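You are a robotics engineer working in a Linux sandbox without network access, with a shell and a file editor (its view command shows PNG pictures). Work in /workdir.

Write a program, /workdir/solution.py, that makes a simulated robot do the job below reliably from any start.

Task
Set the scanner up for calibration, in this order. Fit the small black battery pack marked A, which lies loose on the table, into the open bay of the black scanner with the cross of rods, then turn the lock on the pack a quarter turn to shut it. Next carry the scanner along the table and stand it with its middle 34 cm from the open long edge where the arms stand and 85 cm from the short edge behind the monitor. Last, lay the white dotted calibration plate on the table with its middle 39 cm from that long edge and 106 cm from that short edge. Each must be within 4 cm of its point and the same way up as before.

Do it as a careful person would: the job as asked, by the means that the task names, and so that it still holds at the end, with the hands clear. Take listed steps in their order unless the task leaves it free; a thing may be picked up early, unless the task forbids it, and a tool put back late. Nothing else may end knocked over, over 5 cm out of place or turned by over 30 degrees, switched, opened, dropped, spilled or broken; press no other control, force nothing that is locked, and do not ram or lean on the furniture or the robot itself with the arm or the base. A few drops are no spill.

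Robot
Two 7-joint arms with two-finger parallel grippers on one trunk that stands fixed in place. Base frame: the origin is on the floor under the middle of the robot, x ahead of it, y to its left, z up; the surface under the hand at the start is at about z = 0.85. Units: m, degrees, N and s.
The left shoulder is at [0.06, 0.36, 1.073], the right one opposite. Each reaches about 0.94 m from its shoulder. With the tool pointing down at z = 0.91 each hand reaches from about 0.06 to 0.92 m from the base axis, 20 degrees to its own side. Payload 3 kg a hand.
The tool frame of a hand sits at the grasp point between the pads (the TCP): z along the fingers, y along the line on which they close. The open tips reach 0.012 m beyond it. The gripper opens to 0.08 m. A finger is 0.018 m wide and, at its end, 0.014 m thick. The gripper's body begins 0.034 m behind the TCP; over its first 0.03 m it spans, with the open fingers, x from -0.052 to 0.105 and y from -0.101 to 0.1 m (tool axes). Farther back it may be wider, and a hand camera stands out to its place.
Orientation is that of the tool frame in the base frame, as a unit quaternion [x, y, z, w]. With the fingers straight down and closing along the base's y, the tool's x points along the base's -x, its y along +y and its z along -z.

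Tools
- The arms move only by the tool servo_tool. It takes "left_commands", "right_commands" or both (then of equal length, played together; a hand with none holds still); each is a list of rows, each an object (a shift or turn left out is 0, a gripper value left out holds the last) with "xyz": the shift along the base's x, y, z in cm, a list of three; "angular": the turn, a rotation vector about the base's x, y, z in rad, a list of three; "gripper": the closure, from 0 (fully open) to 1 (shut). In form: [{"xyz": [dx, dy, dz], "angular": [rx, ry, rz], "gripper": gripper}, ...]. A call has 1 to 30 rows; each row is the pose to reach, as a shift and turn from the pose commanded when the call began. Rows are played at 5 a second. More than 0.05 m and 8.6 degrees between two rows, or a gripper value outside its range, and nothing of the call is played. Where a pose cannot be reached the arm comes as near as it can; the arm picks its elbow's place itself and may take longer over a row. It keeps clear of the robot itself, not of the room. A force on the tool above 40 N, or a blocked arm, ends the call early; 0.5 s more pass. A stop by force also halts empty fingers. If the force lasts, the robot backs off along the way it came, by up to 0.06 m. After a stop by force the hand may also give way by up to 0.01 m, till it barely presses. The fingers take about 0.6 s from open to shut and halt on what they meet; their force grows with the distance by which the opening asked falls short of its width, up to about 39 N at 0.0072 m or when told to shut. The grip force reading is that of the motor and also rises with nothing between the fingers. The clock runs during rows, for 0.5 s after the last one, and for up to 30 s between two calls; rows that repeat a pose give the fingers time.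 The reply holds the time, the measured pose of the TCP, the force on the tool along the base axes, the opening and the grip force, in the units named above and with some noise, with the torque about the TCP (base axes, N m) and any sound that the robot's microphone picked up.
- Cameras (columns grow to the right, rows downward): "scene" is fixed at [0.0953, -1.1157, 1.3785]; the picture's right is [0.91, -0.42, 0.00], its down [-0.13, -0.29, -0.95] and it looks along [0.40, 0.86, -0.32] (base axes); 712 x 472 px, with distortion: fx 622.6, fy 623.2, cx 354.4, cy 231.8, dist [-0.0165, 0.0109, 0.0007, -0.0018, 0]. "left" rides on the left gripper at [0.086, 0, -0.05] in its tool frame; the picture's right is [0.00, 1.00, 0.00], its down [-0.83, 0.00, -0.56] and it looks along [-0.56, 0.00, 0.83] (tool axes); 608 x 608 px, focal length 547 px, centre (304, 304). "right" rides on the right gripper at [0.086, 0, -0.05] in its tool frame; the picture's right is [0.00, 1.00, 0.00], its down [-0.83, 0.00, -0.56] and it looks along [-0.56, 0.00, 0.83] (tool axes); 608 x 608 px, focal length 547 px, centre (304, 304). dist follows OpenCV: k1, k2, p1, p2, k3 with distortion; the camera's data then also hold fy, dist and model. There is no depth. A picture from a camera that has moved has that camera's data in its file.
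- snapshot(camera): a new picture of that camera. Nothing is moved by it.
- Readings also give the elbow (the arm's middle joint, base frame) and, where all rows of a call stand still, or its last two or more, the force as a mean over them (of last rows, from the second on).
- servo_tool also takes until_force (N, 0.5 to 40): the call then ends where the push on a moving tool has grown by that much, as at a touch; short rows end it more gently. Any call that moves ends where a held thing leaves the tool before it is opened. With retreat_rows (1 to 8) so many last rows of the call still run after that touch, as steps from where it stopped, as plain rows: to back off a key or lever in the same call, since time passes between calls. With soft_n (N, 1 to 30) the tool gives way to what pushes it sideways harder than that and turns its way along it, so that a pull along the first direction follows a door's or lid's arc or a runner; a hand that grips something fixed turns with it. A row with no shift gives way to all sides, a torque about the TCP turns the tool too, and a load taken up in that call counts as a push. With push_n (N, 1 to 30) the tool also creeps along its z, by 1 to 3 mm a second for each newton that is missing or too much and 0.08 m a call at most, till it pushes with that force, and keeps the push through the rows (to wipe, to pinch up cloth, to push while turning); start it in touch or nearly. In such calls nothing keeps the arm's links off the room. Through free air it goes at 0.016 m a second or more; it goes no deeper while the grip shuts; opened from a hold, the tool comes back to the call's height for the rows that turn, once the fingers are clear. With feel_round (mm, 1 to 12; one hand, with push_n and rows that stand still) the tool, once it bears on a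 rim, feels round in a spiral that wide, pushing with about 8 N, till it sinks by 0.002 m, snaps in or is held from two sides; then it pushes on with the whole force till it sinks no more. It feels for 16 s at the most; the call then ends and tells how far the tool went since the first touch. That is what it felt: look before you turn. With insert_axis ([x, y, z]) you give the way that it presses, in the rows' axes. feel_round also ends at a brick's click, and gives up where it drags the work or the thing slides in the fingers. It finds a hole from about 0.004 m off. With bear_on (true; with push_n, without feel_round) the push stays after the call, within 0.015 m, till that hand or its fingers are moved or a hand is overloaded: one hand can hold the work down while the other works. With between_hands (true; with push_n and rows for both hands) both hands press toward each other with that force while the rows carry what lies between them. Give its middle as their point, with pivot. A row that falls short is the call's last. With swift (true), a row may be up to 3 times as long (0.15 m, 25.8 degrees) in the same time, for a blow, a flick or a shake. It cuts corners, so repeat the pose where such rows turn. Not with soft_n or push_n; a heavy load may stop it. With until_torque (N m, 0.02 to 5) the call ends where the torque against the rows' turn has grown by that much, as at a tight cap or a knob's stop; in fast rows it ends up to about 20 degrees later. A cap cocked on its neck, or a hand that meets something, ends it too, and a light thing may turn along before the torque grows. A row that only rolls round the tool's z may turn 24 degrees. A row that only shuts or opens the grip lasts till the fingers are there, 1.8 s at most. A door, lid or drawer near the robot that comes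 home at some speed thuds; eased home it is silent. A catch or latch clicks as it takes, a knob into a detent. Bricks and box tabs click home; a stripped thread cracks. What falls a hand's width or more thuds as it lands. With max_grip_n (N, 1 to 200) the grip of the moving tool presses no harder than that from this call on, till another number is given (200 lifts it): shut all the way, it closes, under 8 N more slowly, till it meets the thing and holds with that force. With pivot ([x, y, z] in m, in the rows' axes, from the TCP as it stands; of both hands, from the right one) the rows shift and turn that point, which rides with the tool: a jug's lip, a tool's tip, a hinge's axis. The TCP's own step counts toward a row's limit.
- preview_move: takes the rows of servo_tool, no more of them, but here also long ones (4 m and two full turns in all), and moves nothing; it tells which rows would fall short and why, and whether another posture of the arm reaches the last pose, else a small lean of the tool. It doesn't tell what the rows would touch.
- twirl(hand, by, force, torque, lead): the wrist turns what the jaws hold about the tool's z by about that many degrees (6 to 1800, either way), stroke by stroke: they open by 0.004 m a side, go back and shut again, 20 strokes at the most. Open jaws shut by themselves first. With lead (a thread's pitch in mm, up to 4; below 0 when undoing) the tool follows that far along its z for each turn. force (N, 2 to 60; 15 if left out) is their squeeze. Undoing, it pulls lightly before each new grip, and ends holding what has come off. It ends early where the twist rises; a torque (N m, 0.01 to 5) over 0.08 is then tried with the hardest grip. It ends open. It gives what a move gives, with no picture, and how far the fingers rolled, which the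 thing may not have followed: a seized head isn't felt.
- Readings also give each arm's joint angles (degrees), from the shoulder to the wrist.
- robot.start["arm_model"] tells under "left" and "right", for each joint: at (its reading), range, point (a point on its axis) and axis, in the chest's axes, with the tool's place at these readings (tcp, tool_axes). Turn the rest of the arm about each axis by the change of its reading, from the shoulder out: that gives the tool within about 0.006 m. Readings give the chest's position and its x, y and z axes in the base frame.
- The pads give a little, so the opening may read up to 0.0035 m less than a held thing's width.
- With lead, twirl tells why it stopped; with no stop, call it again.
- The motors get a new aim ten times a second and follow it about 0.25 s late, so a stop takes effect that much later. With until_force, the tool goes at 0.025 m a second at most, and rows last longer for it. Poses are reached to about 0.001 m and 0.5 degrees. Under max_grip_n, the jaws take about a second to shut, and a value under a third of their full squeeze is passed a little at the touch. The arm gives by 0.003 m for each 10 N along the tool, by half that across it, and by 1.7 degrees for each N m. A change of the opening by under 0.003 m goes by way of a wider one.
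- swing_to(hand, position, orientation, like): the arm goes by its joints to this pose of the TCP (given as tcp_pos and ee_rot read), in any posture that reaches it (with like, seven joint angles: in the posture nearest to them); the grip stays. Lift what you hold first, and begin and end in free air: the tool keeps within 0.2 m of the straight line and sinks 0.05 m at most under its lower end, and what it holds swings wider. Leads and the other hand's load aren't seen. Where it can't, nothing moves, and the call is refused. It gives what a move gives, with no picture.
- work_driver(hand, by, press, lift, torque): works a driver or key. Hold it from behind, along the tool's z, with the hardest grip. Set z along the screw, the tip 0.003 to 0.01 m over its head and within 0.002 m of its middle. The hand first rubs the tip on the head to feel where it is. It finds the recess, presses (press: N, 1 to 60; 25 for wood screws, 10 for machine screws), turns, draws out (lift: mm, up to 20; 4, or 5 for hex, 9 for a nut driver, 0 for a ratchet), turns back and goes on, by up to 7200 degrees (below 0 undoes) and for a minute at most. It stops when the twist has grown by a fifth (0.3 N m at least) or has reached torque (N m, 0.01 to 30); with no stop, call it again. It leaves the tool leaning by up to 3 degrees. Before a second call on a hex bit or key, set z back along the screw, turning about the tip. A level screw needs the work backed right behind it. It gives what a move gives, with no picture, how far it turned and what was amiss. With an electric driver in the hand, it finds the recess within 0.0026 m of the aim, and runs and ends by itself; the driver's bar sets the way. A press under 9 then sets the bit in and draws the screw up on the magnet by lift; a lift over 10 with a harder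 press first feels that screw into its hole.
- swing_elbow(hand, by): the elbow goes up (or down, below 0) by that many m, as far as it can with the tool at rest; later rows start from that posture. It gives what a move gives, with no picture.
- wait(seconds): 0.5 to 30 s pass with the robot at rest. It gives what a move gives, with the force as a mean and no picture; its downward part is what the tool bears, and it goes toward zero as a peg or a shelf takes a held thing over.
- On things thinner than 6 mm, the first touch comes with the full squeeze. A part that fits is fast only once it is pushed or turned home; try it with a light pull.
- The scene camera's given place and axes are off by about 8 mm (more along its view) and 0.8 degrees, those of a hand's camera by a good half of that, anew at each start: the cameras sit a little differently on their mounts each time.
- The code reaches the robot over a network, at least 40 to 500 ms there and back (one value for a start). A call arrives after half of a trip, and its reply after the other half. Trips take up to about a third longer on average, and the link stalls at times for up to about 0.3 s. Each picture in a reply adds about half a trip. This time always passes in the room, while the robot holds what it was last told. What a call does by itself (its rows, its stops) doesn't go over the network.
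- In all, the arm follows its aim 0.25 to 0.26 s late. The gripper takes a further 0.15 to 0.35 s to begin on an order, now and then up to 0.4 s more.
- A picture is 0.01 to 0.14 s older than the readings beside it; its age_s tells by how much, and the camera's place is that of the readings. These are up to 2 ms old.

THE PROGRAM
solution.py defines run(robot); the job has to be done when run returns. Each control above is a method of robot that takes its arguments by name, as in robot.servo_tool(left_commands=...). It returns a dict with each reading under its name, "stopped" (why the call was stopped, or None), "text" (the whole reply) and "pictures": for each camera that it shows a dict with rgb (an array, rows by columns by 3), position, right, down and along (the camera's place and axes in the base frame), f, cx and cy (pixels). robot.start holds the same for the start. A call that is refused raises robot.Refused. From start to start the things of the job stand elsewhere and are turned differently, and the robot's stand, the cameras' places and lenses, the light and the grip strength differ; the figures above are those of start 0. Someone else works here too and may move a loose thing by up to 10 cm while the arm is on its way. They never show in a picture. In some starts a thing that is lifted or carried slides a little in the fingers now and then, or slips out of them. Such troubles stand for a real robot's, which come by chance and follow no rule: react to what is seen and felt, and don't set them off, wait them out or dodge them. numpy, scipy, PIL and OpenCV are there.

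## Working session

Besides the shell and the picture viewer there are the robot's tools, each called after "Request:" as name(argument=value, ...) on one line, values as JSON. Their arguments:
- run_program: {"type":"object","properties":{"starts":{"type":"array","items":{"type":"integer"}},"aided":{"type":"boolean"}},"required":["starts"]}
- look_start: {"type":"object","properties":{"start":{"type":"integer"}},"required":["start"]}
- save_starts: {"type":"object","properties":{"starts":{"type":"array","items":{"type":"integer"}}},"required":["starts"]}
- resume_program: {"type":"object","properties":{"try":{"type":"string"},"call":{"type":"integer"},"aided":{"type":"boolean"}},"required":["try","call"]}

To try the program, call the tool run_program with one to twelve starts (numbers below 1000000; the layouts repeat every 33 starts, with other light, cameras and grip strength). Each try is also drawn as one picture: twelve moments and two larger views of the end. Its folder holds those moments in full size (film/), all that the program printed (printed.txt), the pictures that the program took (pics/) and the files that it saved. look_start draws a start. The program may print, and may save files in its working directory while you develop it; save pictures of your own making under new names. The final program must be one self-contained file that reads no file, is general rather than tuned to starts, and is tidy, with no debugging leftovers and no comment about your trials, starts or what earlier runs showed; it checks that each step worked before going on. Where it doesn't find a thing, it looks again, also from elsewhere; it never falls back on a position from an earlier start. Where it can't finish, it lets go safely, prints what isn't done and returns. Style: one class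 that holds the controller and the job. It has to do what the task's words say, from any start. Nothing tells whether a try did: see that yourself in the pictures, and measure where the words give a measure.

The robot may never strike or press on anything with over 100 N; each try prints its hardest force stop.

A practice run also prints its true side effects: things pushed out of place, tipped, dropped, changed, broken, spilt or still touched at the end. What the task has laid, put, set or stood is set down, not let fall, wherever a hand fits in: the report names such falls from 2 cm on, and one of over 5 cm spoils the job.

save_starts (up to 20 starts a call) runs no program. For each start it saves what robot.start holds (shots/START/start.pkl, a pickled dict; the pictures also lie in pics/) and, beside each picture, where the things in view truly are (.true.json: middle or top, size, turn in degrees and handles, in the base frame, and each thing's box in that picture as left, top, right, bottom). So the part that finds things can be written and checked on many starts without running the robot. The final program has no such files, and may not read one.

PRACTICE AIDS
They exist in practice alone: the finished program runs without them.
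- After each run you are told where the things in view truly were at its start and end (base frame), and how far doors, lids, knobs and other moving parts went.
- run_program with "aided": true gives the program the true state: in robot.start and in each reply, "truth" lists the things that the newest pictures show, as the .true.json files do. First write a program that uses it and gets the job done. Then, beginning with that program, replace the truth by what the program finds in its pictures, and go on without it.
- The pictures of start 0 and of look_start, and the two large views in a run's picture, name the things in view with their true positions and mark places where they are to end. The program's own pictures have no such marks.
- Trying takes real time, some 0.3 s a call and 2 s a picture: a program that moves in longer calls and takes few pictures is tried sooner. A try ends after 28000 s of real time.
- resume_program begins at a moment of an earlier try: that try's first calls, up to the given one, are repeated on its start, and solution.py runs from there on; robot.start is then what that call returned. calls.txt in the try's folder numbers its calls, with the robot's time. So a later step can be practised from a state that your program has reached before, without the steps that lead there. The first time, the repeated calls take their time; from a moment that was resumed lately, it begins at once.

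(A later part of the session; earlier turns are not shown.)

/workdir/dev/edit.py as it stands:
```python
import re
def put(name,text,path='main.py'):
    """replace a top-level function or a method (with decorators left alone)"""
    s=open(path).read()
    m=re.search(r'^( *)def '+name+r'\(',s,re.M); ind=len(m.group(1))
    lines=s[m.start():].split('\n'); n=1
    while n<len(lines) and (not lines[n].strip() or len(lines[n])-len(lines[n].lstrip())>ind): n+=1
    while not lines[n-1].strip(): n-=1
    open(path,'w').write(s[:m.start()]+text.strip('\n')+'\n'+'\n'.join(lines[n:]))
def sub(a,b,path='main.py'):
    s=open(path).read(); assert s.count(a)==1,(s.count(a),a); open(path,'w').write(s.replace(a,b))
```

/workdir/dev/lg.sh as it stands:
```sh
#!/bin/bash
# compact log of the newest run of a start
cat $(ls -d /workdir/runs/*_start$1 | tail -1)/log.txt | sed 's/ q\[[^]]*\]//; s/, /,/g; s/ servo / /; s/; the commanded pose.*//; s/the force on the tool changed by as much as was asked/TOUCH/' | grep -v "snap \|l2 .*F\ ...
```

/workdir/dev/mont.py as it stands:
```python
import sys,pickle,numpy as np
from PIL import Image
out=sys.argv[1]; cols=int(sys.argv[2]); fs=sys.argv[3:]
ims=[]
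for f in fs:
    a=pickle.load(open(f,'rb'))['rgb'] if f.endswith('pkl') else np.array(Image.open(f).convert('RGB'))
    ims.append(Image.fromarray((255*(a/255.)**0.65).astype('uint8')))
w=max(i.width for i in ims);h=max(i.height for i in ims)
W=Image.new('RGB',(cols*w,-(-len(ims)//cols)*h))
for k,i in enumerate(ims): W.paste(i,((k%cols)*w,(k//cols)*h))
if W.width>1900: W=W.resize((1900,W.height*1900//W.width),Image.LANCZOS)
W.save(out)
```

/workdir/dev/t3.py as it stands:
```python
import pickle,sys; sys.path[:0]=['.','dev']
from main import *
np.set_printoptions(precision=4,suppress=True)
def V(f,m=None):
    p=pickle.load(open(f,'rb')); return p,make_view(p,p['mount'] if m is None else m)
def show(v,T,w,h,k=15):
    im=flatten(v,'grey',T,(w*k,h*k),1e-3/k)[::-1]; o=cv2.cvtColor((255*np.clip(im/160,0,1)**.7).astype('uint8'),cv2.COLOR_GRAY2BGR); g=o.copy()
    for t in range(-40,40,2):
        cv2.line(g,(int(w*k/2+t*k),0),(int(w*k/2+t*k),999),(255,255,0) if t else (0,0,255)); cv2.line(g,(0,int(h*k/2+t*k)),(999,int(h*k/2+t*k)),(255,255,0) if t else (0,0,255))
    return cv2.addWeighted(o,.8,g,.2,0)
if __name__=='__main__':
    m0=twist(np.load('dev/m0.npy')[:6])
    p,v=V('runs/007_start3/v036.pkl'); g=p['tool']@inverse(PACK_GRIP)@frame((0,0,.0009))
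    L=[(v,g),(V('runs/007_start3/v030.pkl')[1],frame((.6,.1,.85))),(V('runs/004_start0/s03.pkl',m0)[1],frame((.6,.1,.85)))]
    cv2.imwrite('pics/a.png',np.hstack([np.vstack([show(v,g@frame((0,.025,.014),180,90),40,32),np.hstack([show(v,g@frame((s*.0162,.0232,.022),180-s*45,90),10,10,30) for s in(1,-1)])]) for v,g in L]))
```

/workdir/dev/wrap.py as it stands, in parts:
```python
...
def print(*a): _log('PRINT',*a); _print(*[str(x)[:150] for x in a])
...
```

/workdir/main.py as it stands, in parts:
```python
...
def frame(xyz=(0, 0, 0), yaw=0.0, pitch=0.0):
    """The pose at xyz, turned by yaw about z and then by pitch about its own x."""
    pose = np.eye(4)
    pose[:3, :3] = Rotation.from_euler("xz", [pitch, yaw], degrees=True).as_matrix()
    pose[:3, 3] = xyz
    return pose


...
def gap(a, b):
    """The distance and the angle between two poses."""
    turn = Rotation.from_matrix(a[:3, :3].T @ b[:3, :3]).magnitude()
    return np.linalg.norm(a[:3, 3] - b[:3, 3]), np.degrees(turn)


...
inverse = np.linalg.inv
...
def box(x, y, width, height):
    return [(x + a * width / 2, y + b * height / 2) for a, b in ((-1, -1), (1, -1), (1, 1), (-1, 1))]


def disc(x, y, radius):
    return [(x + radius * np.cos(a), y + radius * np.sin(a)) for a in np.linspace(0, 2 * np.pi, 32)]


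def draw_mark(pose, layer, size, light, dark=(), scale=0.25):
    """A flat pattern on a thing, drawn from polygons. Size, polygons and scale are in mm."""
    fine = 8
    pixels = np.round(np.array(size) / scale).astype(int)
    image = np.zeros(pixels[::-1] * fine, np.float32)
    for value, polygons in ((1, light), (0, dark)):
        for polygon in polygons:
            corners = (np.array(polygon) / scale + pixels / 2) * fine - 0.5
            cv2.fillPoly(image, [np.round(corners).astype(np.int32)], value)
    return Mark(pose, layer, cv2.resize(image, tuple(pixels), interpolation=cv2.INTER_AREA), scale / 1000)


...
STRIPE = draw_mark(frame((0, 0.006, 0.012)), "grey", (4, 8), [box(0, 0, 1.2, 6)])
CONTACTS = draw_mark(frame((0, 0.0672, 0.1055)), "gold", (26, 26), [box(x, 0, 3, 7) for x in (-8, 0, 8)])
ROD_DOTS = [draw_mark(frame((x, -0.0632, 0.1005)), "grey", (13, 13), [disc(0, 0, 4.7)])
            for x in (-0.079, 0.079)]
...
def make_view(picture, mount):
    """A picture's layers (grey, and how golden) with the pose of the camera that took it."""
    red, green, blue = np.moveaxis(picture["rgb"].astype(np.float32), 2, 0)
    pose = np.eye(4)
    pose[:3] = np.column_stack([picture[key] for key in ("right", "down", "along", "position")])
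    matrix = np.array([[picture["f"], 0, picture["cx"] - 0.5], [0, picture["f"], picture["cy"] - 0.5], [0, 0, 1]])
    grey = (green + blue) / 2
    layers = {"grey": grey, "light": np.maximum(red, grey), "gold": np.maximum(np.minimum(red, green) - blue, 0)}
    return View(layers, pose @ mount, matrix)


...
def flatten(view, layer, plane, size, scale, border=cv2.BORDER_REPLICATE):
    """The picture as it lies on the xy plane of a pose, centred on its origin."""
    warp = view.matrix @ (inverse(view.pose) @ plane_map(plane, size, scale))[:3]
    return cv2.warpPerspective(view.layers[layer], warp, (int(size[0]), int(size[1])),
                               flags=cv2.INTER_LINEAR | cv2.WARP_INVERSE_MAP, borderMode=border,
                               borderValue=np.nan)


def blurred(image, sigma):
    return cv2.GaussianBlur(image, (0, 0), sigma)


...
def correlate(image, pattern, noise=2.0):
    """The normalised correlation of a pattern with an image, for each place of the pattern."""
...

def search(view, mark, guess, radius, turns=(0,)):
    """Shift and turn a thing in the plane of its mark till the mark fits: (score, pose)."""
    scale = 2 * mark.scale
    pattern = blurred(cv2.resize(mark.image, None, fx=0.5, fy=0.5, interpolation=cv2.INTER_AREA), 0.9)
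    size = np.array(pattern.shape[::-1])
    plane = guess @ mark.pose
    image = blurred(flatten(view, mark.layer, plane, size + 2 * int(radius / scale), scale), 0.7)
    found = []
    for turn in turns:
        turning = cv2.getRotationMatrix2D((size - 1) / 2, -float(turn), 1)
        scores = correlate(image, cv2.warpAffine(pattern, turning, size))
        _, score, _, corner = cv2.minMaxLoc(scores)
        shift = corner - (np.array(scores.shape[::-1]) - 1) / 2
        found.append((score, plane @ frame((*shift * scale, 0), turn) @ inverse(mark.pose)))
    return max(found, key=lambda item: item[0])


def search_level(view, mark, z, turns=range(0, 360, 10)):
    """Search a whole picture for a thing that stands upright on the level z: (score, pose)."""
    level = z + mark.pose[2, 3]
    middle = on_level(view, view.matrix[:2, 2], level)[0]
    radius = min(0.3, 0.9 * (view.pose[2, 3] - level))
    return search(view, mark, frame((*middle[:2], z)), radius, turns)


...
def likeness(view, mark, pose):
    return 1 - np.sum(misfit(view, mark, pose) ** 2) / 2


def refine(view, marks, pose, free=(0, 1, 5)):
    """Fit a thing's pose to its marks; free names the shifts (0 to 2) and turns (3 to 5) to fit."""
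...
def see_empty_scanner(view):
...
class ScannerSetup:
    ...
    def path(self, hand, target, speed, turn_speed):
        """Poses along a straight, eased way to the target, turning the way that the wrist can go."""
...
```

```bash
cd /workdir && echo == 0; bash dev/lg.sh 0 | grep -B8 -A22 "left the tool" | head -50 | cut -c1-170;  bash dev/lg.sh 0 | grep -B16 -A22 -m1 "passed its\|hardest" | cut -c1-170; echo == 4;  bash dev/lg.sh 4 | grep -B12 -A6 "no longer" | cut -c1-150; echo == 1; bash dev/lg.sh 1 | grep -B34 -A4 "PRINT felt" | cut -c1-250; for s in 6 7; do grep -B1 "see_empty_scanner None" runs/011_start$s/log.txt | head -2; done
```

```text
== 0
#24 t=45.4 l13 [0.4558,0.1333,1.1797] y-0.1 l0.1 F[0.8,-0.2,0.5] Tz0.02 w0.0697  
   SEE see_pack [0.599  0.0998 0.865 ] yaw 0.0 tilt 0.0 err [-1.  -0.2  0. ] 0.0 (1.5s)
#27 t=51.9 l15 [0.5987,0.1,1.0745] y-89.9 l0.1 F[0.3,0.6,-0.9] Tz-0.01 w0.0697  
#28 t=54.2 l8 [0.5997,0.1,0.9241] y-89.9 l0.1 F[-0.2,-0.1,-0.4] Tz-0.01 w0.0697  
   SEE see_pack [0.5998 0.0996 0.865 ] yaw 0.1 tilt 0.0 err [-0.2 -0.4  0. ] 0.1 (0.2s)
#30 t=56.1 l4 [0.6003,0.0998,0.9099] y-89.9 l0.1 F[0.9,-0.4,0.1] Tz0.02 w0.0697  
#31 t=58.5 l4 [0.6,0.0994,0.8735] y-89.9 l0.1 F[-1.2,-1.0,-0.3] Tz-0.01 w0.0697 {'until_force': 6} 
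#32 t=60.2 l3 [0.5999,0.0994,0.8735] y-89.9 l0.1 F[-0.17,-0.04,-0.01] Tz0.06 w0.0358 {'max_grip_n': 200} 
#33 t=62.7 l12 [0.5998,0.1001,1.0307] y-89.9 l0.1 F[0.1,-0.6,0.6] Tz0.04 w0.0  ['stopped in row 10 (left hand): the held thing left the tool
      TRUE battery pack [0.598,0.1,0.865] 0.0 0
PRINT fit_pack: stopped in row 10 (left hand): the held thing left the tool
#34 t=64.4 l5 [0.5993,0.0999,1.0742] y-89.9 l0.1 F[-0.6,0.2,-0.5] Tz-0.01 w0.0  
#35 t=68.0 l15 [0.6233,0.4179,1.1796] y0.1 l0.1 F[0.3,-0.4,-0.7] Tz0.04 w0.0  
   SEE see_empty_scanner [0.7284 0.4174 0.939 ] yaw 39.5 tilt 0.0 err [-0.6 -0.6  0. ] -0.5 (0.9s)
#38 t=72.3 l3 [0.6234,0.4177,1.1796] y0.1 l0.1 F[0.06,0.0,0.03] Tz-0.01 w0.0703 {'max_grip_n': 200} 
#39 t=76.0 l14 [0.4273,0.0992,1.1794] y0.1 l0.1 F[-0.2,-0.1,-0.6] Tz-0.01 w0.0703  
   SEE see_pack [0.5968 0.0997 0.865 ] yaw -0.2 tilt 0.0 err [-1.2 -0.3  0. ] -0.2 (1.2s)
#42 t=82.2 l15 [0.5962,0.0997,1.0753] y-90.0 l0.1 F[-0.2,0.7,0.3] Tz0.02 w0.0703  
#43 t=84.5 l8 [0.597,0.0993,0.9236] y-89.8 l0.2 F[0.1,-0.1,0.4] Tz-0.05 w0.0703  
   SEE see_pack [0.5978 0.0997 0.865 ] yaw -0.0 tilt 0.0 err [-0.2 -0.3  0. ] -0.0 (0.2s)
#45 t=86.5 l4 [0.5982,0.0999,0.9097] y-90.0 l0.2 F[1.0,-0.1,0.7] Tz0.0 w0.0703  
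#46 t=88.8 l4 [0.5977,0.1,0.8743] y-89.8 l0.1 F[0.0,0.7,0.0] Tz0.02 w0.0703 {'until_force': 6} 
#47 t=90.6 l3 [0.5976,0.0998,0.8742] y-89.9 l0.1 F[0.01,-0.15,0.03] Tz-0.01 w0.0355 {'max_grip_n': 200} 
#48 t=93.7 l12 [0.5978,0.099,1.0752] y-89.9 l0.1 F[0.3,1.1,-0.1] Tz-0.01 w0.0355  
      TRUE battery pack [0.598,0.099,1.066] 0.0 0
#49 t=97.2 l14 [0.6964,0.4565,1.0741] y-50.6 l0.3 F[0.6,-0.5,-1.3] Tz0.0 w0.0355  
      TRUE battery pack [0.697,0.457,1.065] 40.0 0
      TRUE battery pack [0.697,0.456,1.065] 40.0 0
   SEE see_empty_scanner [0.7283 0.4179 0.939 ] yaw 39.6 tilt 0.0 err [-0.7 -0.1  0. ] -0.4 (0.6s)
   SEE see_held_pack [0.696  0.4566 1.0659] yaw 39.4 tilt 0.5 err [-1.   0.6  0.9] -0.6 (0.1s)
#51 t=100.6 l9 [0.6964,0.457,1.0091] y-50.6 l0.4 F[-0.7,-0.1,-0.7] Tz0.02 w0.0355  
      TRUE battery pack [0.697,0.457,1.0] 40.0 0
PRINT contacts [ 0.1549 -0.5583] 0.9437246918678284
   SEE see_loaded_scanner [0.7279 0.4178 0.939 ] yaw 39.8 tilt 0.0 err [-0.1 -0.2  0. ] -0.2 (0.4s)
   SEE see_wing -90 (0.0s)
#72 t=142.1 l3 [0.6954,0.4562,1.0746] y-50.6 l0.1 F[0.12,0.03,0.16] Tz0.02 w0.0586 {'max_grip_n': 200} 
#73 t=143.6 l4 [0.6954,0.4562,1.0746] y-50.6 l0.1 F[-0.4,0.4,-0.5] Tz0.02 w0.0586  
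   SEE see_pack [0.6954 0.4565 0.971 ] yaw 38.6 tilt 0.0 err [-0.6 -0.5  0. ] -0.4 (0.3s)
   SEE see_loaded_scanner [0.7279 0.4177 0.939 ] yaw 39.8 tilt 0.0 err [-0.1 -0.3  0. ] -0.2 (0.4s)
#75 t=146.0 l5 [0.7328,0.4124,1.0571] y-50.1 l10.9 F[-0.4,-0.3,0.4] Tz-0.01 w0.0586  
#76 t=148.0 l7 [0.7329,0.412,1.0071] y-50.1 l10.8 F[-0.3,0.3,-0.8] Tz0.01 w0.0586  
#78 t=151.6 l5 [0.733,0.4116,0.9467] y-50.1 l10.8 F[0.0,0.5,-0.3] Tz0.0 w0.0586 {'until_force': 5} 
#79 t=153.3 l3 [0.7331,0.4116,0.9469] y-50.1 l10.8 F[0.06,0.01,0.38] Tz0.01 w0.0348 {'max_grip_n': 200} 
#81 t=155.6 l7 [0.7335,0.4122,0.9765] y-50.2 l11.0 F[0.7,0.3,-11.3] Tz0.01 w0.0348  
      TRUE laser scanner [0.728,0.419,0.969] 40.0 0
      TRUE battery pack [0.696,0.457,1.001] 39.0 0
#82 t=157.3 wait l0 [0.7335,0.4121,0.9768] y-50.2 l11.1 F[0.06,-0.12,-10.85] Tz0.04 w0.0348 {'seconds': 1.0} 
      TRUE laser scanner [0.728,0.418,0.969] 40.0 0
#83 t=158.8 l4 [0.7335,0.4121,0.9768] y-50.2 l11.1 F[0.3,-0.1,-10.6] Tz-0.01 w0.0348  
#84 t=160.4 l25 [0.7346,0.3755,0.9783] y-48.5 l11.1 F[0.3,0.1,0.1] Tz0.01 w0.008  ['stops so far: 1,the hardest at 40 N','stopped in row 5 (left hand): the force on the t
      TRUE laser scanner [0.729,0.411,0.939] 30.0 0
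      TRUE battery pack [0.704,0.455,0.971] 29.0 0
PRINT carry_scanner: stopped in row 5 (left hand): the force on the tool passed its limit at 40 N (the readings are from after the stop)
#85 t=162.3 l3 [0.7341,0.3759,0.978] y-48.5 l11.1 F[0.24,-0.1,2.39] Tz-0.03 w0.0578 {'max_grip_n': 200} ['stops so far: 1,the hardest at 40 N']
#86 t=164.6 l8 [0.7336,0.376,1.0748] y-48.5 l11.0 F[0.0,0.7,0.1] Tz0.02 w0.0578  ['stops so far: 1,the hardest at 40 N']
#87 t=166.4 l6 [0.6944,0.4582,1.0747] y-50.4 l0.1 F[-0.5,-0.7,0.4] Tz-0.01 w0.0578  ['stops so far: 1,the hardest at 40 N']
   SEE see_pack [0.7035 0.4541 0.971 ] yaw 28.5 tilt 0.0 err [-0.5 -0.9  0. ] -0.5 (0.3s)
   SEE see_loaded_scanner [0.7286 0.4103 0.939 ] yaw 29.7 tilt 0.0 err [-0.4 -0.7  0. ] -0.3 (0.4s)
#89 t=168.8 l5 [0.703,0.4546,1.0742] y-60.2 l0.2 F[-0.1,-0.3,0.1] Tz0.02 w0.0578  ['stops so far: 1,the hardest at 40 N']
   SEE see_pack [0.7033 0.4542 0.971 ] yaw 28.5 tilt 0.0 err [-0.7 -0.8  0. ] -0.5 (0.3s)
   SEE see_loaded_scanner [0.7285 0.4103 0.939 ] yaw 29.8 tilt 0.0 err [-0.5 -0.7  0. ] -0.2 (0.4s)
#91 t=171.1 l5 [0.7316,0.4037,1.0564] y-60.3 l10.7 F[0.1,0.1,0.6] Tz-0.01 w0.0578  ['stops so far: 1,the hardest at 40 N']
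#92 t=173.2 l7 [0.732,0.4038,1.0061] y-60.3 l10.7 F[0.4,0.0,0.0] Tz-0.01 w0.0578  ['stops so far: 1,the hardest at 40 N']
#94 t=176.8 l5 [0.7324,0.4035,0.9469] y-60.3 l10.7 F[-0.3,-0.4,-0.6] Tz-0.01 w0.0578 {'until_force': 5} ['stops so far: 1,the hardest at 40 N']
#95 t=178.4 l3 [0.7328,0.4038,0.9471] y-60.3 l10.7 F[1.35,0.66,0.07] Tz0.01 w0.035 {'max_grip_n': 200} ['stops so far: 1,the hardest at 40 N']
      TRUE laser scanner [0.729,0.411,0.94] 30.0 0
      TRUE battery pack [0.704,0.454,0.972] 29.0 0
#97 t=180.8 l7 [0.7327,0.4034,0.977] y-60.2 l11.2 F[0.2,0.2,-11.6] Tz0.0 w0.035  ['stops so far: 1,the hardest at 40 N']
      TRUE laser scanner [0.729,0.41,0.969] 30.0 0
      TRUE battery pack [0.704,0.454,1.001] 29.0 0
#98 t=182.5 wait l0 [0.7327,0.4034,0.977] y-60.2 l11.2 F[-0.09,0.29,-10.8] Tz0.02 w0.035 {'seconds': 1.0} ['stops so far: 1,the hardest at 40 N']
      TRUE laser scanner [0.729,0.41,0.969] 30.0 0
== 4
#27 t=49.9 l15 [0.5502,0.0493,1.0744] y-90.3 l0.5 F[0.2,-0.6,0.1] Tz0.04 w0.0702  
#28 t=52.1 l8 [0.5503,0.0483,0.925] y-90.3 l0.0 F[-0.3,0.6,-0.4] Tz0.02 w0.0702  
   SEE see_pack [0.5492 0.0494 0.865 ] yaw -0.1 tilt 0.0 err [-0.8 -0.6  0. ] -0.1 (0.2s)
#30 t=53.9 l4 [0.5493,0.0502,0.91] y-90.3 l0.0 F[0.4,-1.1,-1.1] Tz-0.01 w0.0702  
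#31 t=56.1 l5 [0.5491,0.0505,0.8745] y-90.3 l0.0 F[-1.0,0.5,-1.1] Tz0.0 w0.0702 {'until_force': 6} 
#32 t=57.8 l3 [0.5491,0.0506,0.8744] y-90.3 l0.0 F[0.28,-0.03,0.19] Tz-0.01 w0.0358 {'max_grip_n': 200} 
      TRUE battery pack [0.549,0.05,0.865] 0.0 0
#33 t=60.8 l12 [0.5493,0.049,1.0741] y-90.3 l0.0 F[-0.1,0.5,-0.5] Tz0.0 w0.0357  
      TRUE battery pack [0.549,0.048,1.065] 0.0 0
#34 t=64.1 l13 [0.6154,0.3893,1.075] y-46.8 l0.2 F[-0.1,0.2,-1.4] Tz0.02 w0.0357  
      TRUE battery pack [0.616,0.389,1.066] 43.0 0
   SEE see_empty_scanner None (0.3s)
PRINT fit_pack: the thing is no longer where it was seen
#36 t=67.2 l10 [0.5452,0.3535,1.1805] y-0.1 l0.1 F[0.0,1.0,-1.6] Tz0.05 w0.0357  
      TRUE battery pack [0.546,0.353,1.171] 90.0 0
   SEE see_empty_scanner [0.6509 0.3522 0.939 ] yaw 43.0 tilt 0.0 err [-0.1 -0.8  0. ] 0.0 (0.9s)
#39 t=71.9 l10 [0.6167,0.3891,1.0743] y-46.7 l0.2 F[-0.3,-0.9,-2.4] Tz0.02 w0.0357  
      TRUE battery pack [0.617,0.389,1.065] 43.0 0
   SEE see_empty_scanner [0.6508 0.3529 0.939 ] yaw 43.1 tilt 0.0 err [-0.2 -0.1  0. ] 0.1 (0.4s)
== 1
   SEE fit_mount [ 0.0005 -0.0059 -0.013 ] yaw 0.3 tilt 0.4  (2.6s)
   SEE see_table [ 0.7242 -0.1173  0.85  ] yaw 0.0 tilt 0.0 err [-0.8  2.7  0. ] 0.0 (0.5s)
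#20 t=35.9 l23 [0.595,0.3528,1.1809] y-0.0 l0.1 F[0.6,0.3,-0.6] Tz-0.02 w0.0802  
   SEE see_empty_scanner [0.7654 0.3783 0.939 ] yaw -38.2 tilt 0.0 err [ 0.4 -1.7  0. ] -0.2 (0.9s)
#23 t=39.5 l3 [0.595,0.3527,1.1809] y-0.1 l0.2 F[0.12,-0.03,-0.1] Tz0.0 w0.0701 {'max_grip_n': 200} 
#24 t=42.8 l13 [0.4056,0.0824,1.1788] y-0.1 l0.2 F[0.4,0.4,0.5] Tz-0.01 w0.0701  
   SEE see_pack [0.55   0.0486 0.865 ] yaw 0.2 tilt 0.0 err [ 0.  -1.4  0. ] 0.2 (1.2s)
#27 t=48.7 l15 [0.5512,0.0475,1.0754] y-89.8 l0.2 F[-0.2,-0.2,0.2] Tz0.01 w0.0701  
#28 t=50.9 l8 [0.5473,0.0467,0.9244] y-89.8 l0.1 F[0.0,0.4,0.1] Tz0.03 w0.0701  
   SEE see_pack [0.5493 0.0489 0.865 ] yaw -0.0 tilt 0.0 err [-0.7 -1.1  0. ] -0.0 (0.2s)
#30 t=52.8 l4 [0.5498,0.0492,0.9083] y-89.8 l0.1 F[0.5,0.1,-1.1] Tz0.01 w0.0701  
#31 t=55.0 l4 [0.5508,0.0483,0.8744] y-89.8 l0.1 F[-1.1,0.1,0.1] Tz-0.02 w0.0701 {'until_force': 6} 
#32 t=56.8 l3 [0.5502,0.0491,0.8744] y-89.8 l0.1 F[-0.11,0.04,0.19] Tz0.01 w0.0357 {'max_grip_n': 200} 
#33 t=59.8 l12 [0.551,0.0487,1.0752] y-89.8 l0.1 F[0.0,-0.5,-0.7] Tz-0.03 w0.0357  
      TRUE battery pack [0.551,0.05,1.066] 0.0 0
#34 t=63.6 l16 [0.7956,0.4182,1.0759] y-128.0 l0.2 F[0.2,0.2,-1.2] Tz0.0 w0.0357  
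      TRUE battery pack [0.796,0.419,1.067] -38.0 0
   SEE see_empty_scanner [0.7648 0.3787 0.939 ] yaw -38.1 tilt 0.0 err [-0.2 -1.3  0. ] -0.1 (0.6s)
   SEE see_held_pack [0.7957 0.4182 1.0673] yaw -38.0 tilt 0.4 err [-0.3 -0.8  0.3] -0.0 (0.1s)
#36 t=66.9 l9 [0.7968,0.4199,1.0105] y-128.0 l0.4 F[-0.1,-0.6,-1.1] Tz0.0 w0.0357  
      TRUE battery pack [0.797,0.421,1.001] -38.0 1
PRINT contacts [-0.7604  0.0643] 0.9686445593833923
   SEE see_held_pack [0.7967 0.42   1.0014] yaw -38.0 tilt 0.2 err [-0.3 -1.   0.4] -0.0 (0.1s)
#38 t=68.8 l5 [0.7969,0.4199,0.9959] y-128.0 l0.4 F[1.2,-0.1,-0.8] Tz-0.01 w0.0357  
      TRUE battery pack [0.797,0.421,0.987] -38.0 1
PRINT contacts [-0.0469 -0.0873] 0.93190598487854
#40 t=72.0 l16 [0.7961,0.4197,0.9848] y-128.0 l0.4 F[-3.2,-0.2,0.9] Tz0.02 w0.0356 {'until_force': 5} ['heard: snap',"stopped in row 12 (left hand): TOUCH
      TRUE battery pack [0.796,0.42,0.971] -38.0 1
PRINT touch [0.078  0.4263 4.716 ]
#41 t=74.6 l10 [0.7961,0.4197,0.9847] y-128.0 l0.1 F[-4.05,-1.3,8.22] Tz0.01 w0.0356 {'push_n': 10} 
PRINT pushed [0.4784 0.5223 4.614 ]
#42 t=91.4 l10 [0.7968,0.419,0.9841] y-129.5 l2.3 F[-0.7,1.65,7.12] Tz0.31 w0.0356 {'push_n': 10,'feel_round': 3} ['the left tool went since the first touch: [0.0005,-0.0004,-0.0006]']
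      TRUE laser scanner [0.765,0.38,0.939] -40.0 0
      TRUE battery pack [0.797,0.419,0.971] -40.0 0
PRINT felt [1.6388 1.256  4.0272]
#43 t=93.2 l3 [0.7968,0.419,0.9841] y-129.5 l2.3 F[0.08,-0.1,-0.01] Tz-0.03 w0.0594 {'max_grip_n': 200} 
#44 t=95.4 l8 [0.7951,0.42,1.0174] y-130.0 l1.6 F[-0.4,0.1,-0.1] Tz0.0 w0.0594  
#45 t=97.0 l5 [0.796,0.4186,1.0755] y-128.2 l0.2 F[1.2,-0.7,0.7] Tz0.0 w0.0594  
   SEE see_pack [0.7962 0.4181 0.971 ] yaw -39.6 tilt 0.0 err [-0.8 -0.9  0. ] 0.4 (0.3s)
#35 snap left
   SEE see_empty_scanner None (0.5s)
#35 snap left
   SEE see_empty_scanner None (0.5s)
```

```bash
cd /workdir && python dev/mont.py pics/b.png 3 runs/011_start4/v035.pkl runs/011_start6/v035.pkl runs/011_start7/v035.pkl runs/011_start1/v035.pkl runs/011_start1/v039.pkl runs/011_start1/v046.pkl; grep -h "fit_mount\|see_table" runs/011_start*/log.txt
```

```text
   SEE see_table [ 0.7735 -0.0664  0.85  ] yaw 0.2 tilt 0.0 err [-1.5  3.6  0. ] 0.2 (0.5s)
   SEE fit_mount [ 0.0013  0.0034 -0.0005] yaw 0.1 tilt 0.3  (2.8s)
   SEE see_table [ 0.7731 -0.067   0.85  ] yaw 0.0 tilt 0.0 err [-1.9  3.   0. ] 0.0 (0.5s)
   SEE see_table [ 0.7293 -0.1233  0.85  ] yaw 0.0 tilt 0.0 err [ 4.3 -3.3  0. ] 0.0 (0.6s)
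   SEE fit_mount [ 0.0005 -0.0059 -0.013 ] yaw 0.3 tilt 0.4  (2.6s)
   SEE see_table [ 0.7242 -0.1173  0.85  ] yaw 0.0 tilt 0.0 err [-0.8  2.7  0. ] 0.0 (0.5s)
   SEE see_table [ 0.7261 -0.0687  0.85  ] yaw 0.2 tilt 0.0 err [1.1 1.3 0. ] 0.2 (0.4s)
   SEE fit_mount [-0.0029  0.0003 -0.007 ] yaw 0.1 tilt 0.3  (2.8s)
   SEE see_table [ 0.725  -0.0676  0.85  ] yaw 0.0 tilt 0.0 err [-0.   2.4 -0. ] 0.0 (0.4s)
   SEE see_table [ 0.7271 -0.111   0.85  ] yaw -0.2 tilt 0.0 err [2.1 9.  0. ] -0.2 (0.4s)
   SEE fit_mount [-0.0042 -0.0037  0.0026] yaw -0.1 tilt 0.2  (2.7s)
   SEE see_table [ 0.7222 -0.1184  0.85  ] yaw -0.2 tilt 0.0 err [-2.8  1.6  0. ] -0.2 (0.4s)
   SEE see_table [ 0.7761 -0.1172  0.85  ] yaw 0.8 tilt 0.0 err [1.1 2.8 0. ] 0.8 (0.5s)
   SEE fit_mount [ 0.0008  0.0013 -0.0048] yaw 0.6 tilt 0.2  (2.8s)
   SEE see_table [ 0.7749 -0.117   0.85  ] yaw 0.2 tilt 0.0 err [-0.1  3.   0. ] 0.2 (0.6s)
   SEE see_table [ 0.7744 -0.119   0.85  ] yaw 0.2 tilt 0.0 err [-0.6  1.   0. ] 0.2 (0.5s)
   SEE fit_mount [ 0.0014  0.0008 -0.0065] yaw -0.1 tilt 0.1  (2.6s)
   SEE see_table [ 0.7753 -0.1149  0.85  ] yaw 0.2 tilt 0.0 err [0.3 5.1 0. ] 0.2 (0.5s)
   SEE see_table [ 0.7725 -0.1193  0.85  ] yaw 0.0 tilt 0.0 err [-2.5  0.7  0. ] 0.0 (0.5s)
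   SEE fit_mount [-0.0016 -0.0001 -0.0181] yaw -0.4 tilt 0.1  (2.8s)
   SEE see_table [ 0.7758 -0.1164  0.85  ] yaw 0.2 tilt 0.0 err [0.8 3.6 0. ] 0.2 (0.4s)
   SEE see_table [ 0.7238 -0.114   0.85  ] yaw 0.0 tilt 0.0 err [-1.2  6.   0. ] 0.0 (0.6s)
   SEE fit_mount [-0.0001 -0.0013 -0.0049] yaw 0.1 tilt 0.4  (2.6s)
   SEE see_table [ 0.7266 -0.1142  0.85  ] yaw 0.5 tilt 0.0 err [1.6 5.8 0. ] 0.5 (0.5s)
```

View /workdir/pics/b.png

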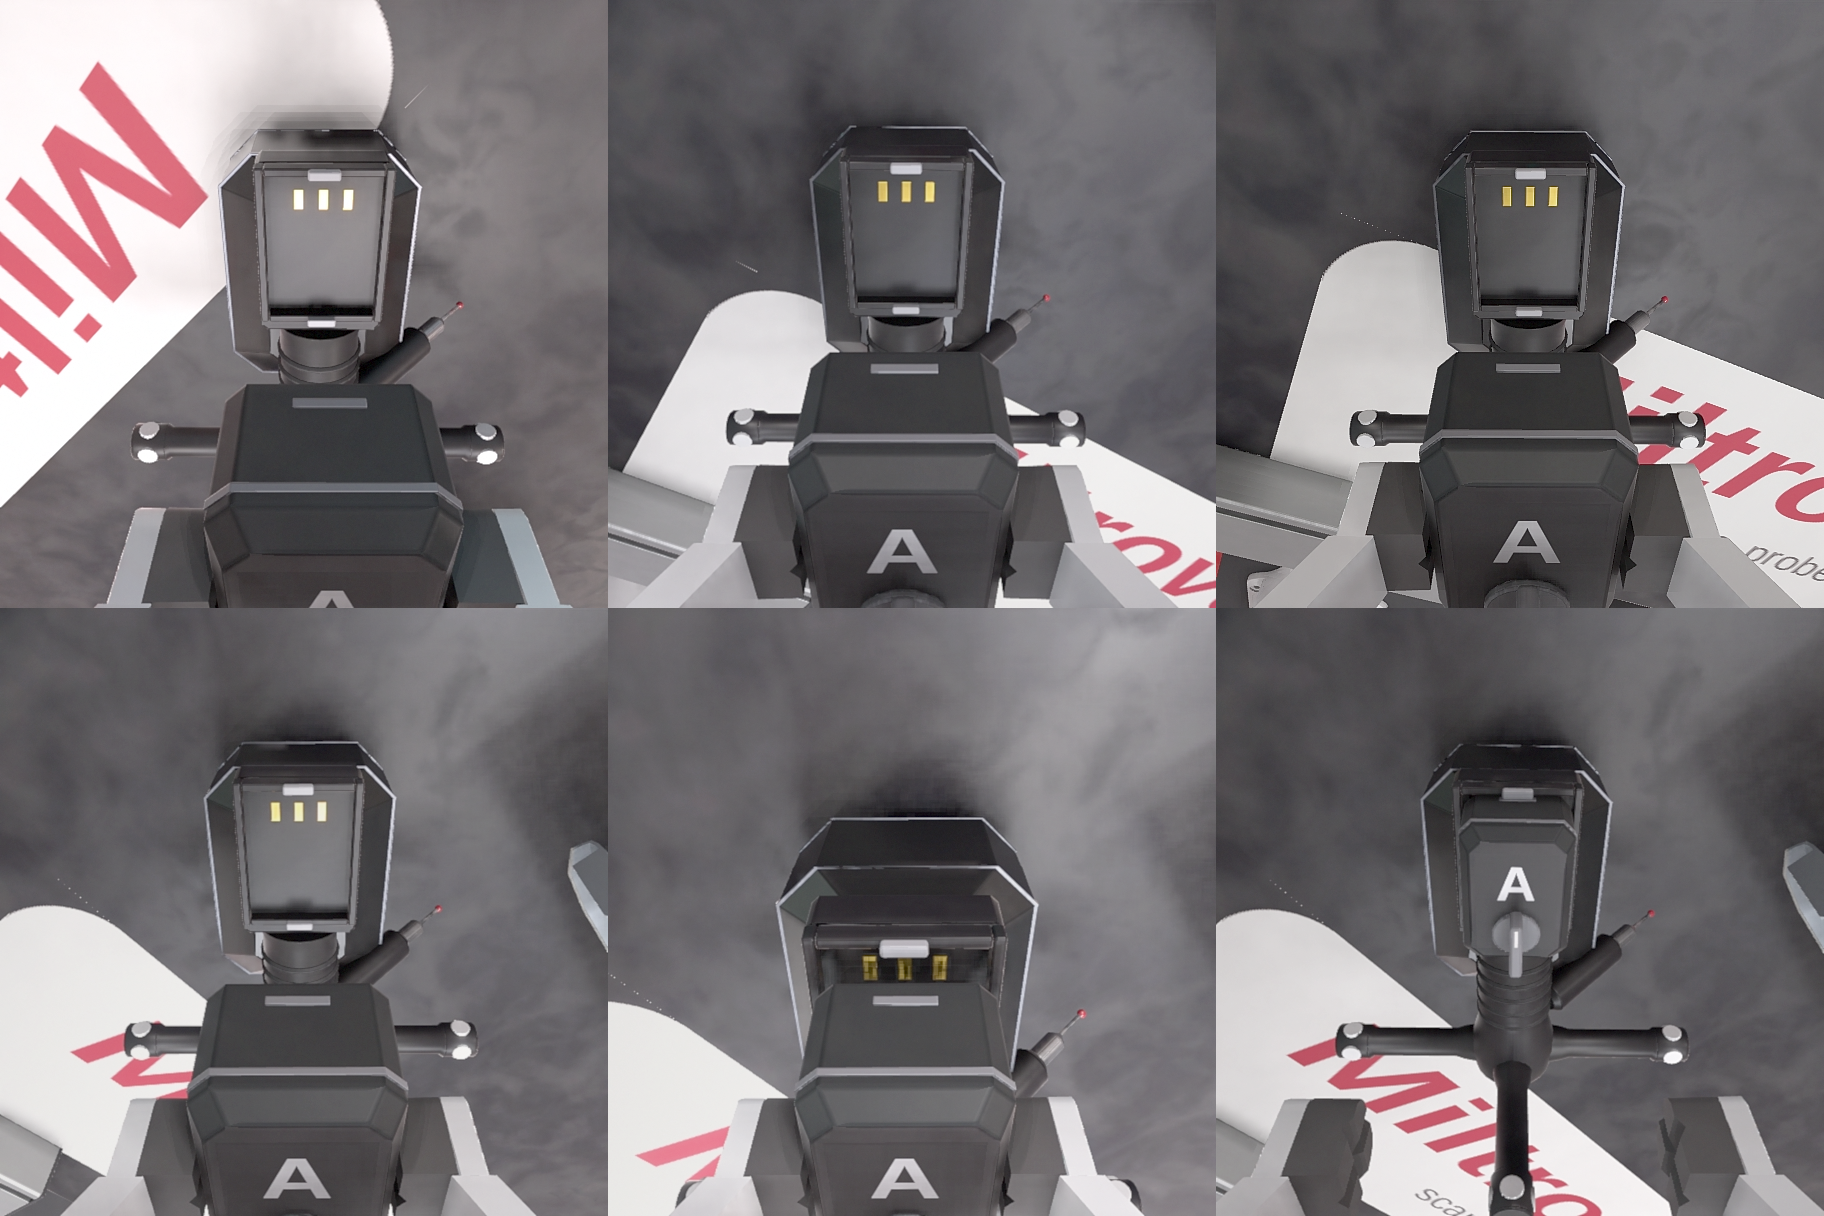

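```bash
cd /workdir && cat > dev/t6.py <<'EOF'
import sys,glob,re; sys.path[:0]=['.','dev']
from t3 import *
def cases(kind,pat='runs/0*'):
    for d in sorted(glob.glob(pat)):
        try: L=open(d+'/log.txt').read().split('\n')
        except: continue
        n=None
        for l in L:
            m=re.match(r'#(\d+) snap',l)
            if m: n=int(m.group(1))
            if re.search('SEE '+kind,l) and n: yield f'{d}/v{n:03d}.pkl'; n=None
def truescan(p):
    t=p['truth']['laser scanner']; return frame((*t['centre'][:2],.85),t['yaw'])
if __name__=='__main__':
    R=[]
    for f in cases('see_(empty|loaded)'):
        p,v=V(f); S=truescan(p); r=[]
        for size in [(13,13),(14,8),(13,9),(12,10),(13,7)]:
            r.append([search(v,draw_mark(frame((x,-0.0632,0.1005)),"grey",size,[disc(0,0,4.7)]),S,.003)[0] for x in(-.079,.079)])
        R.append(r)
    R=np.array(R); print(len(R))
    for q in (0,5,20,50): print(q,np.percentile(R.min(2),q,axis=0),np.percentile(R.max(2),q,axis=0))
    for f in cases('see_empty'):
        p,v=V(f); S=truescan(p)
        print(f,[(round(search(v,m,S,.004)[0],2),round(search_level(v,m,.85,range(0,180,6))[0],2)) for m in (CONTACTS,CONTACTS._replace(layer='light'),draw_mark(CONTACTS.pose, "light", (28, 12), [box(x, 0, 3, 7) for x in (-8, 0, 8)]))])
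EOF
python dev/t6.py
```

```text
78
0 [0.025  0.0136 0.0125 0.0154 0.0255] [0.2452 0.1798 0.1619 0.1684 0.1909]
5 [0.2674 0.2451 0.2466 0.246  0.2347] [0.6153 0.8987 0.8338 0.752  0.9447]
20 [0.7781 0.9126 0.8851 0.8504 0.9504] [0.9261 0.9745 0.9655 0.963  0.9775]
50 [0.9446 0.9744 0.9642 0.9613 0.9766] [0.9776 0.983  0.9778 0.9791 0.9849]
runs/007_start3/v023.pkl [(0.91, 0.91), (0.87, 0.86), (0.98, 0.89)]
runs/007_start3/v036.pkl [(0.82, 0.82), (0.87, 0.86), (0.98, 0.89)]
runs/007_start3/v039.pkl [(0.71, 0.71), (0.86, 0.85), (0.98, 0.87)]
runs/007_start3/v041.pkl [(0.9, 0.91), (0.88, 0.88), (0.98, 0.9)]
runs/007_start3/v044.pkl [(0.71, 0.71), (0.85, 0.85), (0.98, 0.87)]
runs/007_start3/v046.pkl [(0.87, 0.87), (0.88, 0.87), (0.98, 0.9)]
runs/008_start3/v023.pkl [(0.92, 0.92), (0.87, 0.87), (0.98, 0.89)]
runs/008_start3/v037.pkl [(0.87, 0.88), (0.87, 0.87), (0.97, 0.9)]
runs/011_start0/v022.pkl [(0.99, 0.98), (0.87, 0.88), (0.99, 0.99)]
runs/011_start0/v037.pkl [(0.98, 0.97), (0.88, 0.88), (0.99, 0.98)]
runs/011_start0/v050.pkl [(0.96, 0.95), (0.86, 0.87), (0.97, 0.92)]
runs/011_start1/v022.pkl [(0.93, 0.93), (0.9, 0.91), (0.96, 0.94)]
runs/011_start1/v035.pkl [(0.91, 0.92), (0.79, 0.78), (0.98, 0.87)]
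runs/011_start2/v022.pkl [(0.58, 0.58), (0.88, 0.9), (0.98, 0.98)]
runs/011_start2/v025.pkl [(0.93, 0.94), (0.87, 0.93), (0.98, 0.98)]
runs/011_start2/v038.pkl [(0.98, 0.98), (0.64, 0.63), (0.97, 0.95)]
runs/011_start4/v022.pkl [(0.96, 0.98), (0.84, 0.85), (0.97, 0.98)]
runs/011_start4/v035.pkl [(0.58, 0.59), (0.84, 0.84), (0.99, 0.89)]
runs/011_start4/v038.pkl [(0.96, 0.96), (0.87, 0.87), (0.98, 0.97)]
runs/011_start4/v040.pkl [(0.77, 0.78), (0.86, 0.86), (0.98, 0.9)]
runs/011_start5/v022.pkl [(0.96, 0.96), (0.91, 0.91), (0.98, 0.88)]
runs/011_start5/v035.pkl [(0.98, 0.97), (0.75, 0.74), (0.99, 0.79)]
runs/011_start6/v022.pkl [(0.93, 0.94), (0.88, 0.89), (0.97, 0.9)]
runs/011_start6/v035.pkl [(0.98, 0.98), (0.8, 0.8), (0.98, 0.87)]
runs/011_start6/v038.pkl [(0.0, 0.16), (0.05, 0.6), (0.08, 0.72)]
runs/011_start6/v041.pkl [(0.49, 0.49), (0.41, 0.6), (0.36, 0.79)]
runs/011_start6/v044.pkl [(0.0, 0.06), (0.12, 0.6), (0.15, 0.68)]
runs/011_start6/v047.pkl [(0.0, 0.22), (0.09, 0.6), (0.07, 0.7)]
runs/011_start6/v050.pkl [(0.0, 0.29), (0.03, 0.59), (0.02, 0.61)]
runs/011_start6/v053.pkl [(0.88, 0.9), (0.81, 0.82), (0.82, 0.92)]
runs/011_start6/v055.pkl [(0.99, 0.98), (0.82, 0.8), (0.99, 0.88)]
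runs/011_start6/v058.pkl [(0.0, 0.15), (0.04, 0.6), (0.09, 0.72)]
runs/011_start6/v061.pkl [(0.5, 0.5), (0.39, 0.62), (0.34, 0.8)]
runs/011_start6/v064.pkl [(0.0, 0.08), (0.04, 0.6), (0.08, 0.74)]
runs/011_start6/v067.pkl [(0.0, 0.21), (0.15, 0.58), (0.1, 0.73)]
runs/011_start6/v070.pkl [(0.0, 0.3), (0.05, 0.59), (0.06, 0.59)]
runs/011_start6/v073.pkl [(0.92, 0.93), (0.86, 0.87), (0.89, 0.92)]
runs/011_start6/v075.pkl [(0.97, 0.98), (0.8, 0.8), (0.96, 0.88)]
runs/011_start7/v022.pkl [(0.97, 0.97), (0.91, 0.91), (0.99, 0.89)]
runs/011_start7/v035.pkl [(0.98, 0.99), (0.79, 0.81), (0.96, 0.91)]
runs/011_start7/v038.pkl [(0.01, 0.25), (-0.01, 0.67), (0.07, 0.68)]
runs/011_start7/v041.pkl [(0.92, 0.93), (0.85, 0.85), (0.87, 0.87)]
runs/011_start7/v043.pkl [(0.98, 0.98), (0.79, 0.81), (0.96, 0.9)]
runs/011_start7/v046.pkl [(0.01, 0.22), (0.01, 0.66), (0.03, 0.68)]
runs/011_start7/v049.pkl [(0.94, 0.94), (0.87, 0.87), (0.9, 0.87)]
runs/011_start7/v051.pkl [(0.98, 0.98), (0.79, 0.8), (0.97, 0.89)]
runs/011_start8/v022.pkl [(0.95, 0.96), (0.9, 0.88), (0.97, 0.98)]
runs/011_start8/v035.pkl [(0.98, 0.97), (0.64, 0.63), (0.95, 0.92)]
```

```bash
cd /workdir && cat > /tmp/e.py <<'EOF'
import sys,re; sys.path.insert(0,'dev')
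from edit import *
put('search','''
def search(view, mark, guess, radius, turns=(0,)):
    """Shift and turn a thing in the plane of its mark till the mark fits: (score, pose)."""
    scale = 2 * mark.scale
    pattern = blurred(cv2.resize(mark.image, None, fx=0.5, fy=0.5, interpolation=cv2.INTER_AREA), 0.9)
    size = np.array(pattern.shape[::-1]) + 2 * int(radius / scale)
    found = []
    for turn in turns:
        plane = guess @ mark.pose @ frame(yaw=turn)
        scores = correlate(blurred(flatten(view, mark.layer, plane, size, scale), 0.7), pattern)
        _, score, _, corner = cv2.minMaxLoc(scores)
        shift = corner - (np.array(scores.shape[::-1]) - 1) / 2
        found.append((score, plane @ frame((*shift * scale, 0)) @ inverse(mark.pose)))
    return max(found, key=lambda item: item[0])
''')
sub('''"gold", (26, 26)''','''"gold", (28, 12)''')
sub('''"grey", (13, 13), [disc''','''"grey", (14, 8), [disc''')
sub('np.maximum(np.minimum(red, green) - blue, 0)}','np.minimum(red, green) - 0.3 * blue}')
EOF
python /tmp/e.py; cat > dev/t7.py <<'EOF'
import sys; sys.path[:0]=['.','dev']
from t6 import *
import time
for f in cases('see_empty',*sys.argv[1:]):
    p,v=V(f); S=truescan(p); t=time.time(); r=see_empty_scanner(v); t=time.time()-t
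    s,q=search_level(v,CONTACTS,.85,range(0,180,6))
    print(f,round(s,2),round(1000*gap(q@CONTACTS.pose,S@CONTACTS.pose)[0]),None if r is None else ((inverse(S)@r)[:2,3]*1000,round(gap(S,r)[1],1),[round(likeness(v,d,r),2) for d in [CONTACTS]+ROD_DOTS]),round(t,1))
for d in sorted(glob.glob('runs/011*')):
    L=open(d+'/log.txt').read()
    for n in re.findall(r'#(\d+) snap left\n(?:.*TRUE.*\n)*PRINT contacts',L):
        p,v=V(f'{d}/v{int(n):03d}.pkl'); S=truescan(p); s,q=search(v,CONTACTS,S,.005); q=refine(v,[CONTACTS],q,free=(0,1)); print(d,n,round(s,2),(inverse(S)@q)[:2,3]*1000)
EOF
python dev/t7.py | sed 's/np.float32//g; s/np.float64//g; s/array//'
```

```text
runs/007_start3/v023.pkl 0.97 0 (([-0.0754,  0.4613]), (0.1), [(0.99), (0.99), (0.98)]) 1.0
runs/007_start3/v036.pkl 0.96 1 (([-0.2565,  0.8924]), (0.1), [(0.97), (0.96), (0.96)]) 0.4
runs/007_start3/v039.pkl 0.97 1 (([-0.2786,  0.6294]), (0.1), [(0.98), (0.98), (0.97)]) 1.0
runs/007_start3/v041.pkl 0.98 0 (([-0.2751,  0.4971]), (0.1), [(0.98), (0.97), (0.97)]) 0.4
runs/007_start3/v044.pkl 0.97 0 (([0.0596, 0.7358]), (0.1), [(0.97), (0.97), (0.97)]) 1.0
runs/007_start3/v046.pkl 0.98 1 (([-0.2758,  0.6878]), (0.1), [(0.98), (0.97), (0.97)]) 0.5
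runs/008_start3/v023.pkl 0.98 1 (([0.0249, 0.839 ]), (0.2), [(0.99), (0.98), (0.98)]) 1.0
runs/008_start3/v037.pkl 0.97 1 (([-0.0953,  0.8945]), (0.2), [(0.98), (0.99), (0.98)]) 0.4
runs/011_start0/v022.pkl 0.98 0 (([-0.68  ,  0.2666]), (0.5), [(0.99), (0.98), (0.98)]) 0.9
runs/011_start0/v037.pkl 0.98 0 (([-0.7875,  0.1043]), (0.5), [(0.99), (0.98), (0.98)]) 0.9
runs/011_start0/v050.pkl 0.97 0 (([-0.6318,  0.2064]), (0.4), [(0.99), (0.98), (0.98)]) 0.5
runs/011_start1/v022.pkl 0.96 2 (([ 1.4031, -0.8706]), (0.2), [(0.96), (0.99), (0.99)]) 1.0
runs/011_start1/v035.pkl 0.97 1 (([ 0.5982, -1.1187]), (0.0), [(0.99), (0.88), (0.97)]) 0.5
runs/011_start2/v022.pkl 0.98 1 (([-0.6179, -0.2303]), (0.2), [(0.99), (0.98), (0.99)]) 1.0
runs/011_start2/v025.pkl 0.96 1 (([-0.6701, -0.446 ]), (0.3), [(0.97), (0.97), (0.99)]) 1.0
runs/011_start2/v038.pkl 0.97 1 (([-0.5119, -0.2568]), (0.1), [(0.98), (0.97), (0.99)]) 0.4
runs/011_start4/v022.pkl 0.99 0 (([-0.2743, -0.2405]), (0.0), [(0.99), (0.99), (0.98)]) 0.8
runs/011_start4/v035.pkl 0.99 1 (([-0.567 , -0.3524]), (0.1), [(0.99), (0.99), (0.99)]) 0.4
runs/011_start4/v038.pkl 0.98 1 (([-0.6155, -0.3955]), (0.0), [(0.98), (0.99), (-0.27)]) 0.8
runs/011_start4/v040.pkl 0.98 1 (([-0.2802, -0.0839]), (0.1), [(0.99), (0.99), (0.99)]) 0.4
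runs/011_start5/v022.pkl 0.97 1 (([ 1.0398, -1.2155]), (0.5), [(0.97), (0.99), (0.99)]) 0.9
runs/011_start5/v035.pkl 0.96 0 (([ 0.6027, -0.2502]), (0.4), [(0.98), (0.96), (0.91)]) 0.5
runs/011_start6/v022.pkl 0.97 0 (([-0.6037, -0.2871]), (0.4), [(0.97), (0.99), (0.99)]) 1.0
runs/011_start6/v035.pkl 0.97 1 (([-0.7846, -0.2145]), (0.4), [(0.92), (0.87), (0.83)]) 0.5
runs/011_start6/v038.pkl 0.65 82 None 0.9
runs/011_start6/v041.pkl 0.63 82 None 0.9
runs/011_start6/v044.pkl 0.52 157 None 0.9
runs/011_start6/v047.pkl 0.48 298 None 0.9
runs/011_start6/v050.pkl 0.48 501 None 0.7
runs/011_start6/v053.pkl 0.84 0 (([-0.6574, -0.2284]), (0.4), [(0.83), (0.99), (0.85)]) 0.9
runs/011_start6/v055.pkl 0.97 1 (([-0.5229, -0.3112]), (0.4), [(0.91), (0.86), (0.8)]) 0.5
runs/011_start6/v058.pkl 0.65 82 None 0.8
runs/011_start6/v061.pkl 0.64 82 None 0.8
runs/011_start6/v064.pkl 0.53 191 None 0.8
runs/011_start6/v067.pkl 0.51 161 None 0.8
runs/011_start6/v070.pkl 0.49 500 None 0.7
runs/011_start6/v073.pkl 0.92 0 (([-0.6527, -0.3016]), (0.4), [(0.9), (0.99), (0.81)]) 1.0
runs/011_start6/v075.pkl 0.95 1 (([-0.7516, -0.0393]), (0.4), [(0.91), (0.88), (0.82)]) 0.6
runs/011_start7/v022.pkl 0.99 1 (([0.6969, 0.6619]), (0.1), [(0.99), (0.98), (0.98)]) 1.1
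runs/011_start7/v035.pkl 0.97 1 (([0.5103, 1.1883]), (0.1), [(0.86), (0.84), (0.85)]) 0.6
runs/011_start7/v038.pkl 0.67 82 None 1.0
runs/011_start7/v041.pkl 0.9 1 (([0.8795, 0.4148]), (0.2), [(0.89), (0.97), (0.98)]) 1.2
runs/011_start7/v043.pkl 0.98 0 (([0.393 , 1.1148]), (0.1), [(0.9), (0.85), (0.89)]) 0.6
runs/011_start7/v046.pkl 0.67 81 None 1.0
runs/011_start7/v049.pkl 0.91 1 (([0.62  , 0.0896]), (0.1), [(0.91), (0.97), (0.97)]) 1.0
runs/011_start7/v051.pkl 0.96 0 (([0.4243, 0.9738]), (0.1), [(0.9), (0.83), (0.86)]) 0.5
runs/011_start8/v022.pkl 0.97 1 (([-0.1806, -0.8934]), (0.0), [(0.99), (0.99), (0.99)]) 0.9
runs/011_start8/v035.pkl 0.93 1 (([ 0.2446, -0.7633]), (0.0), [(0.97), (0.98), (0.99)]) 0.5
runs/011_start0 52 0.83 [ 0.0113 -0.3165]
runs/011_start0 54 0.71 [ 0.436  -0.5205]
runs/011_start1 37 0.78 [-0.0312 -1.5267]
runs/011_start1 39 0.38 [3.812  4.8352]
runs/011_start2 40 0.69 [-0.998  -1.7193]
runs/011_start2 42 0.35 [-0.6755 -2.9614]
runs/011_start4 42 0.73 [-0.3965 -0.7834]
runs/011_start4 44 0.57 [-0.2126 -0.5619]
runs/011_start5 37 0.76 [ 0.0889 -0.322 ]
runs/011_start5 39 0.39 [-0.1396 -1.2269]
runs/011_start8 37 0.62 [ 0.2093 -2.3571]
runs/011_start8 39 0.37 [-3.6254  5.1487]
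```

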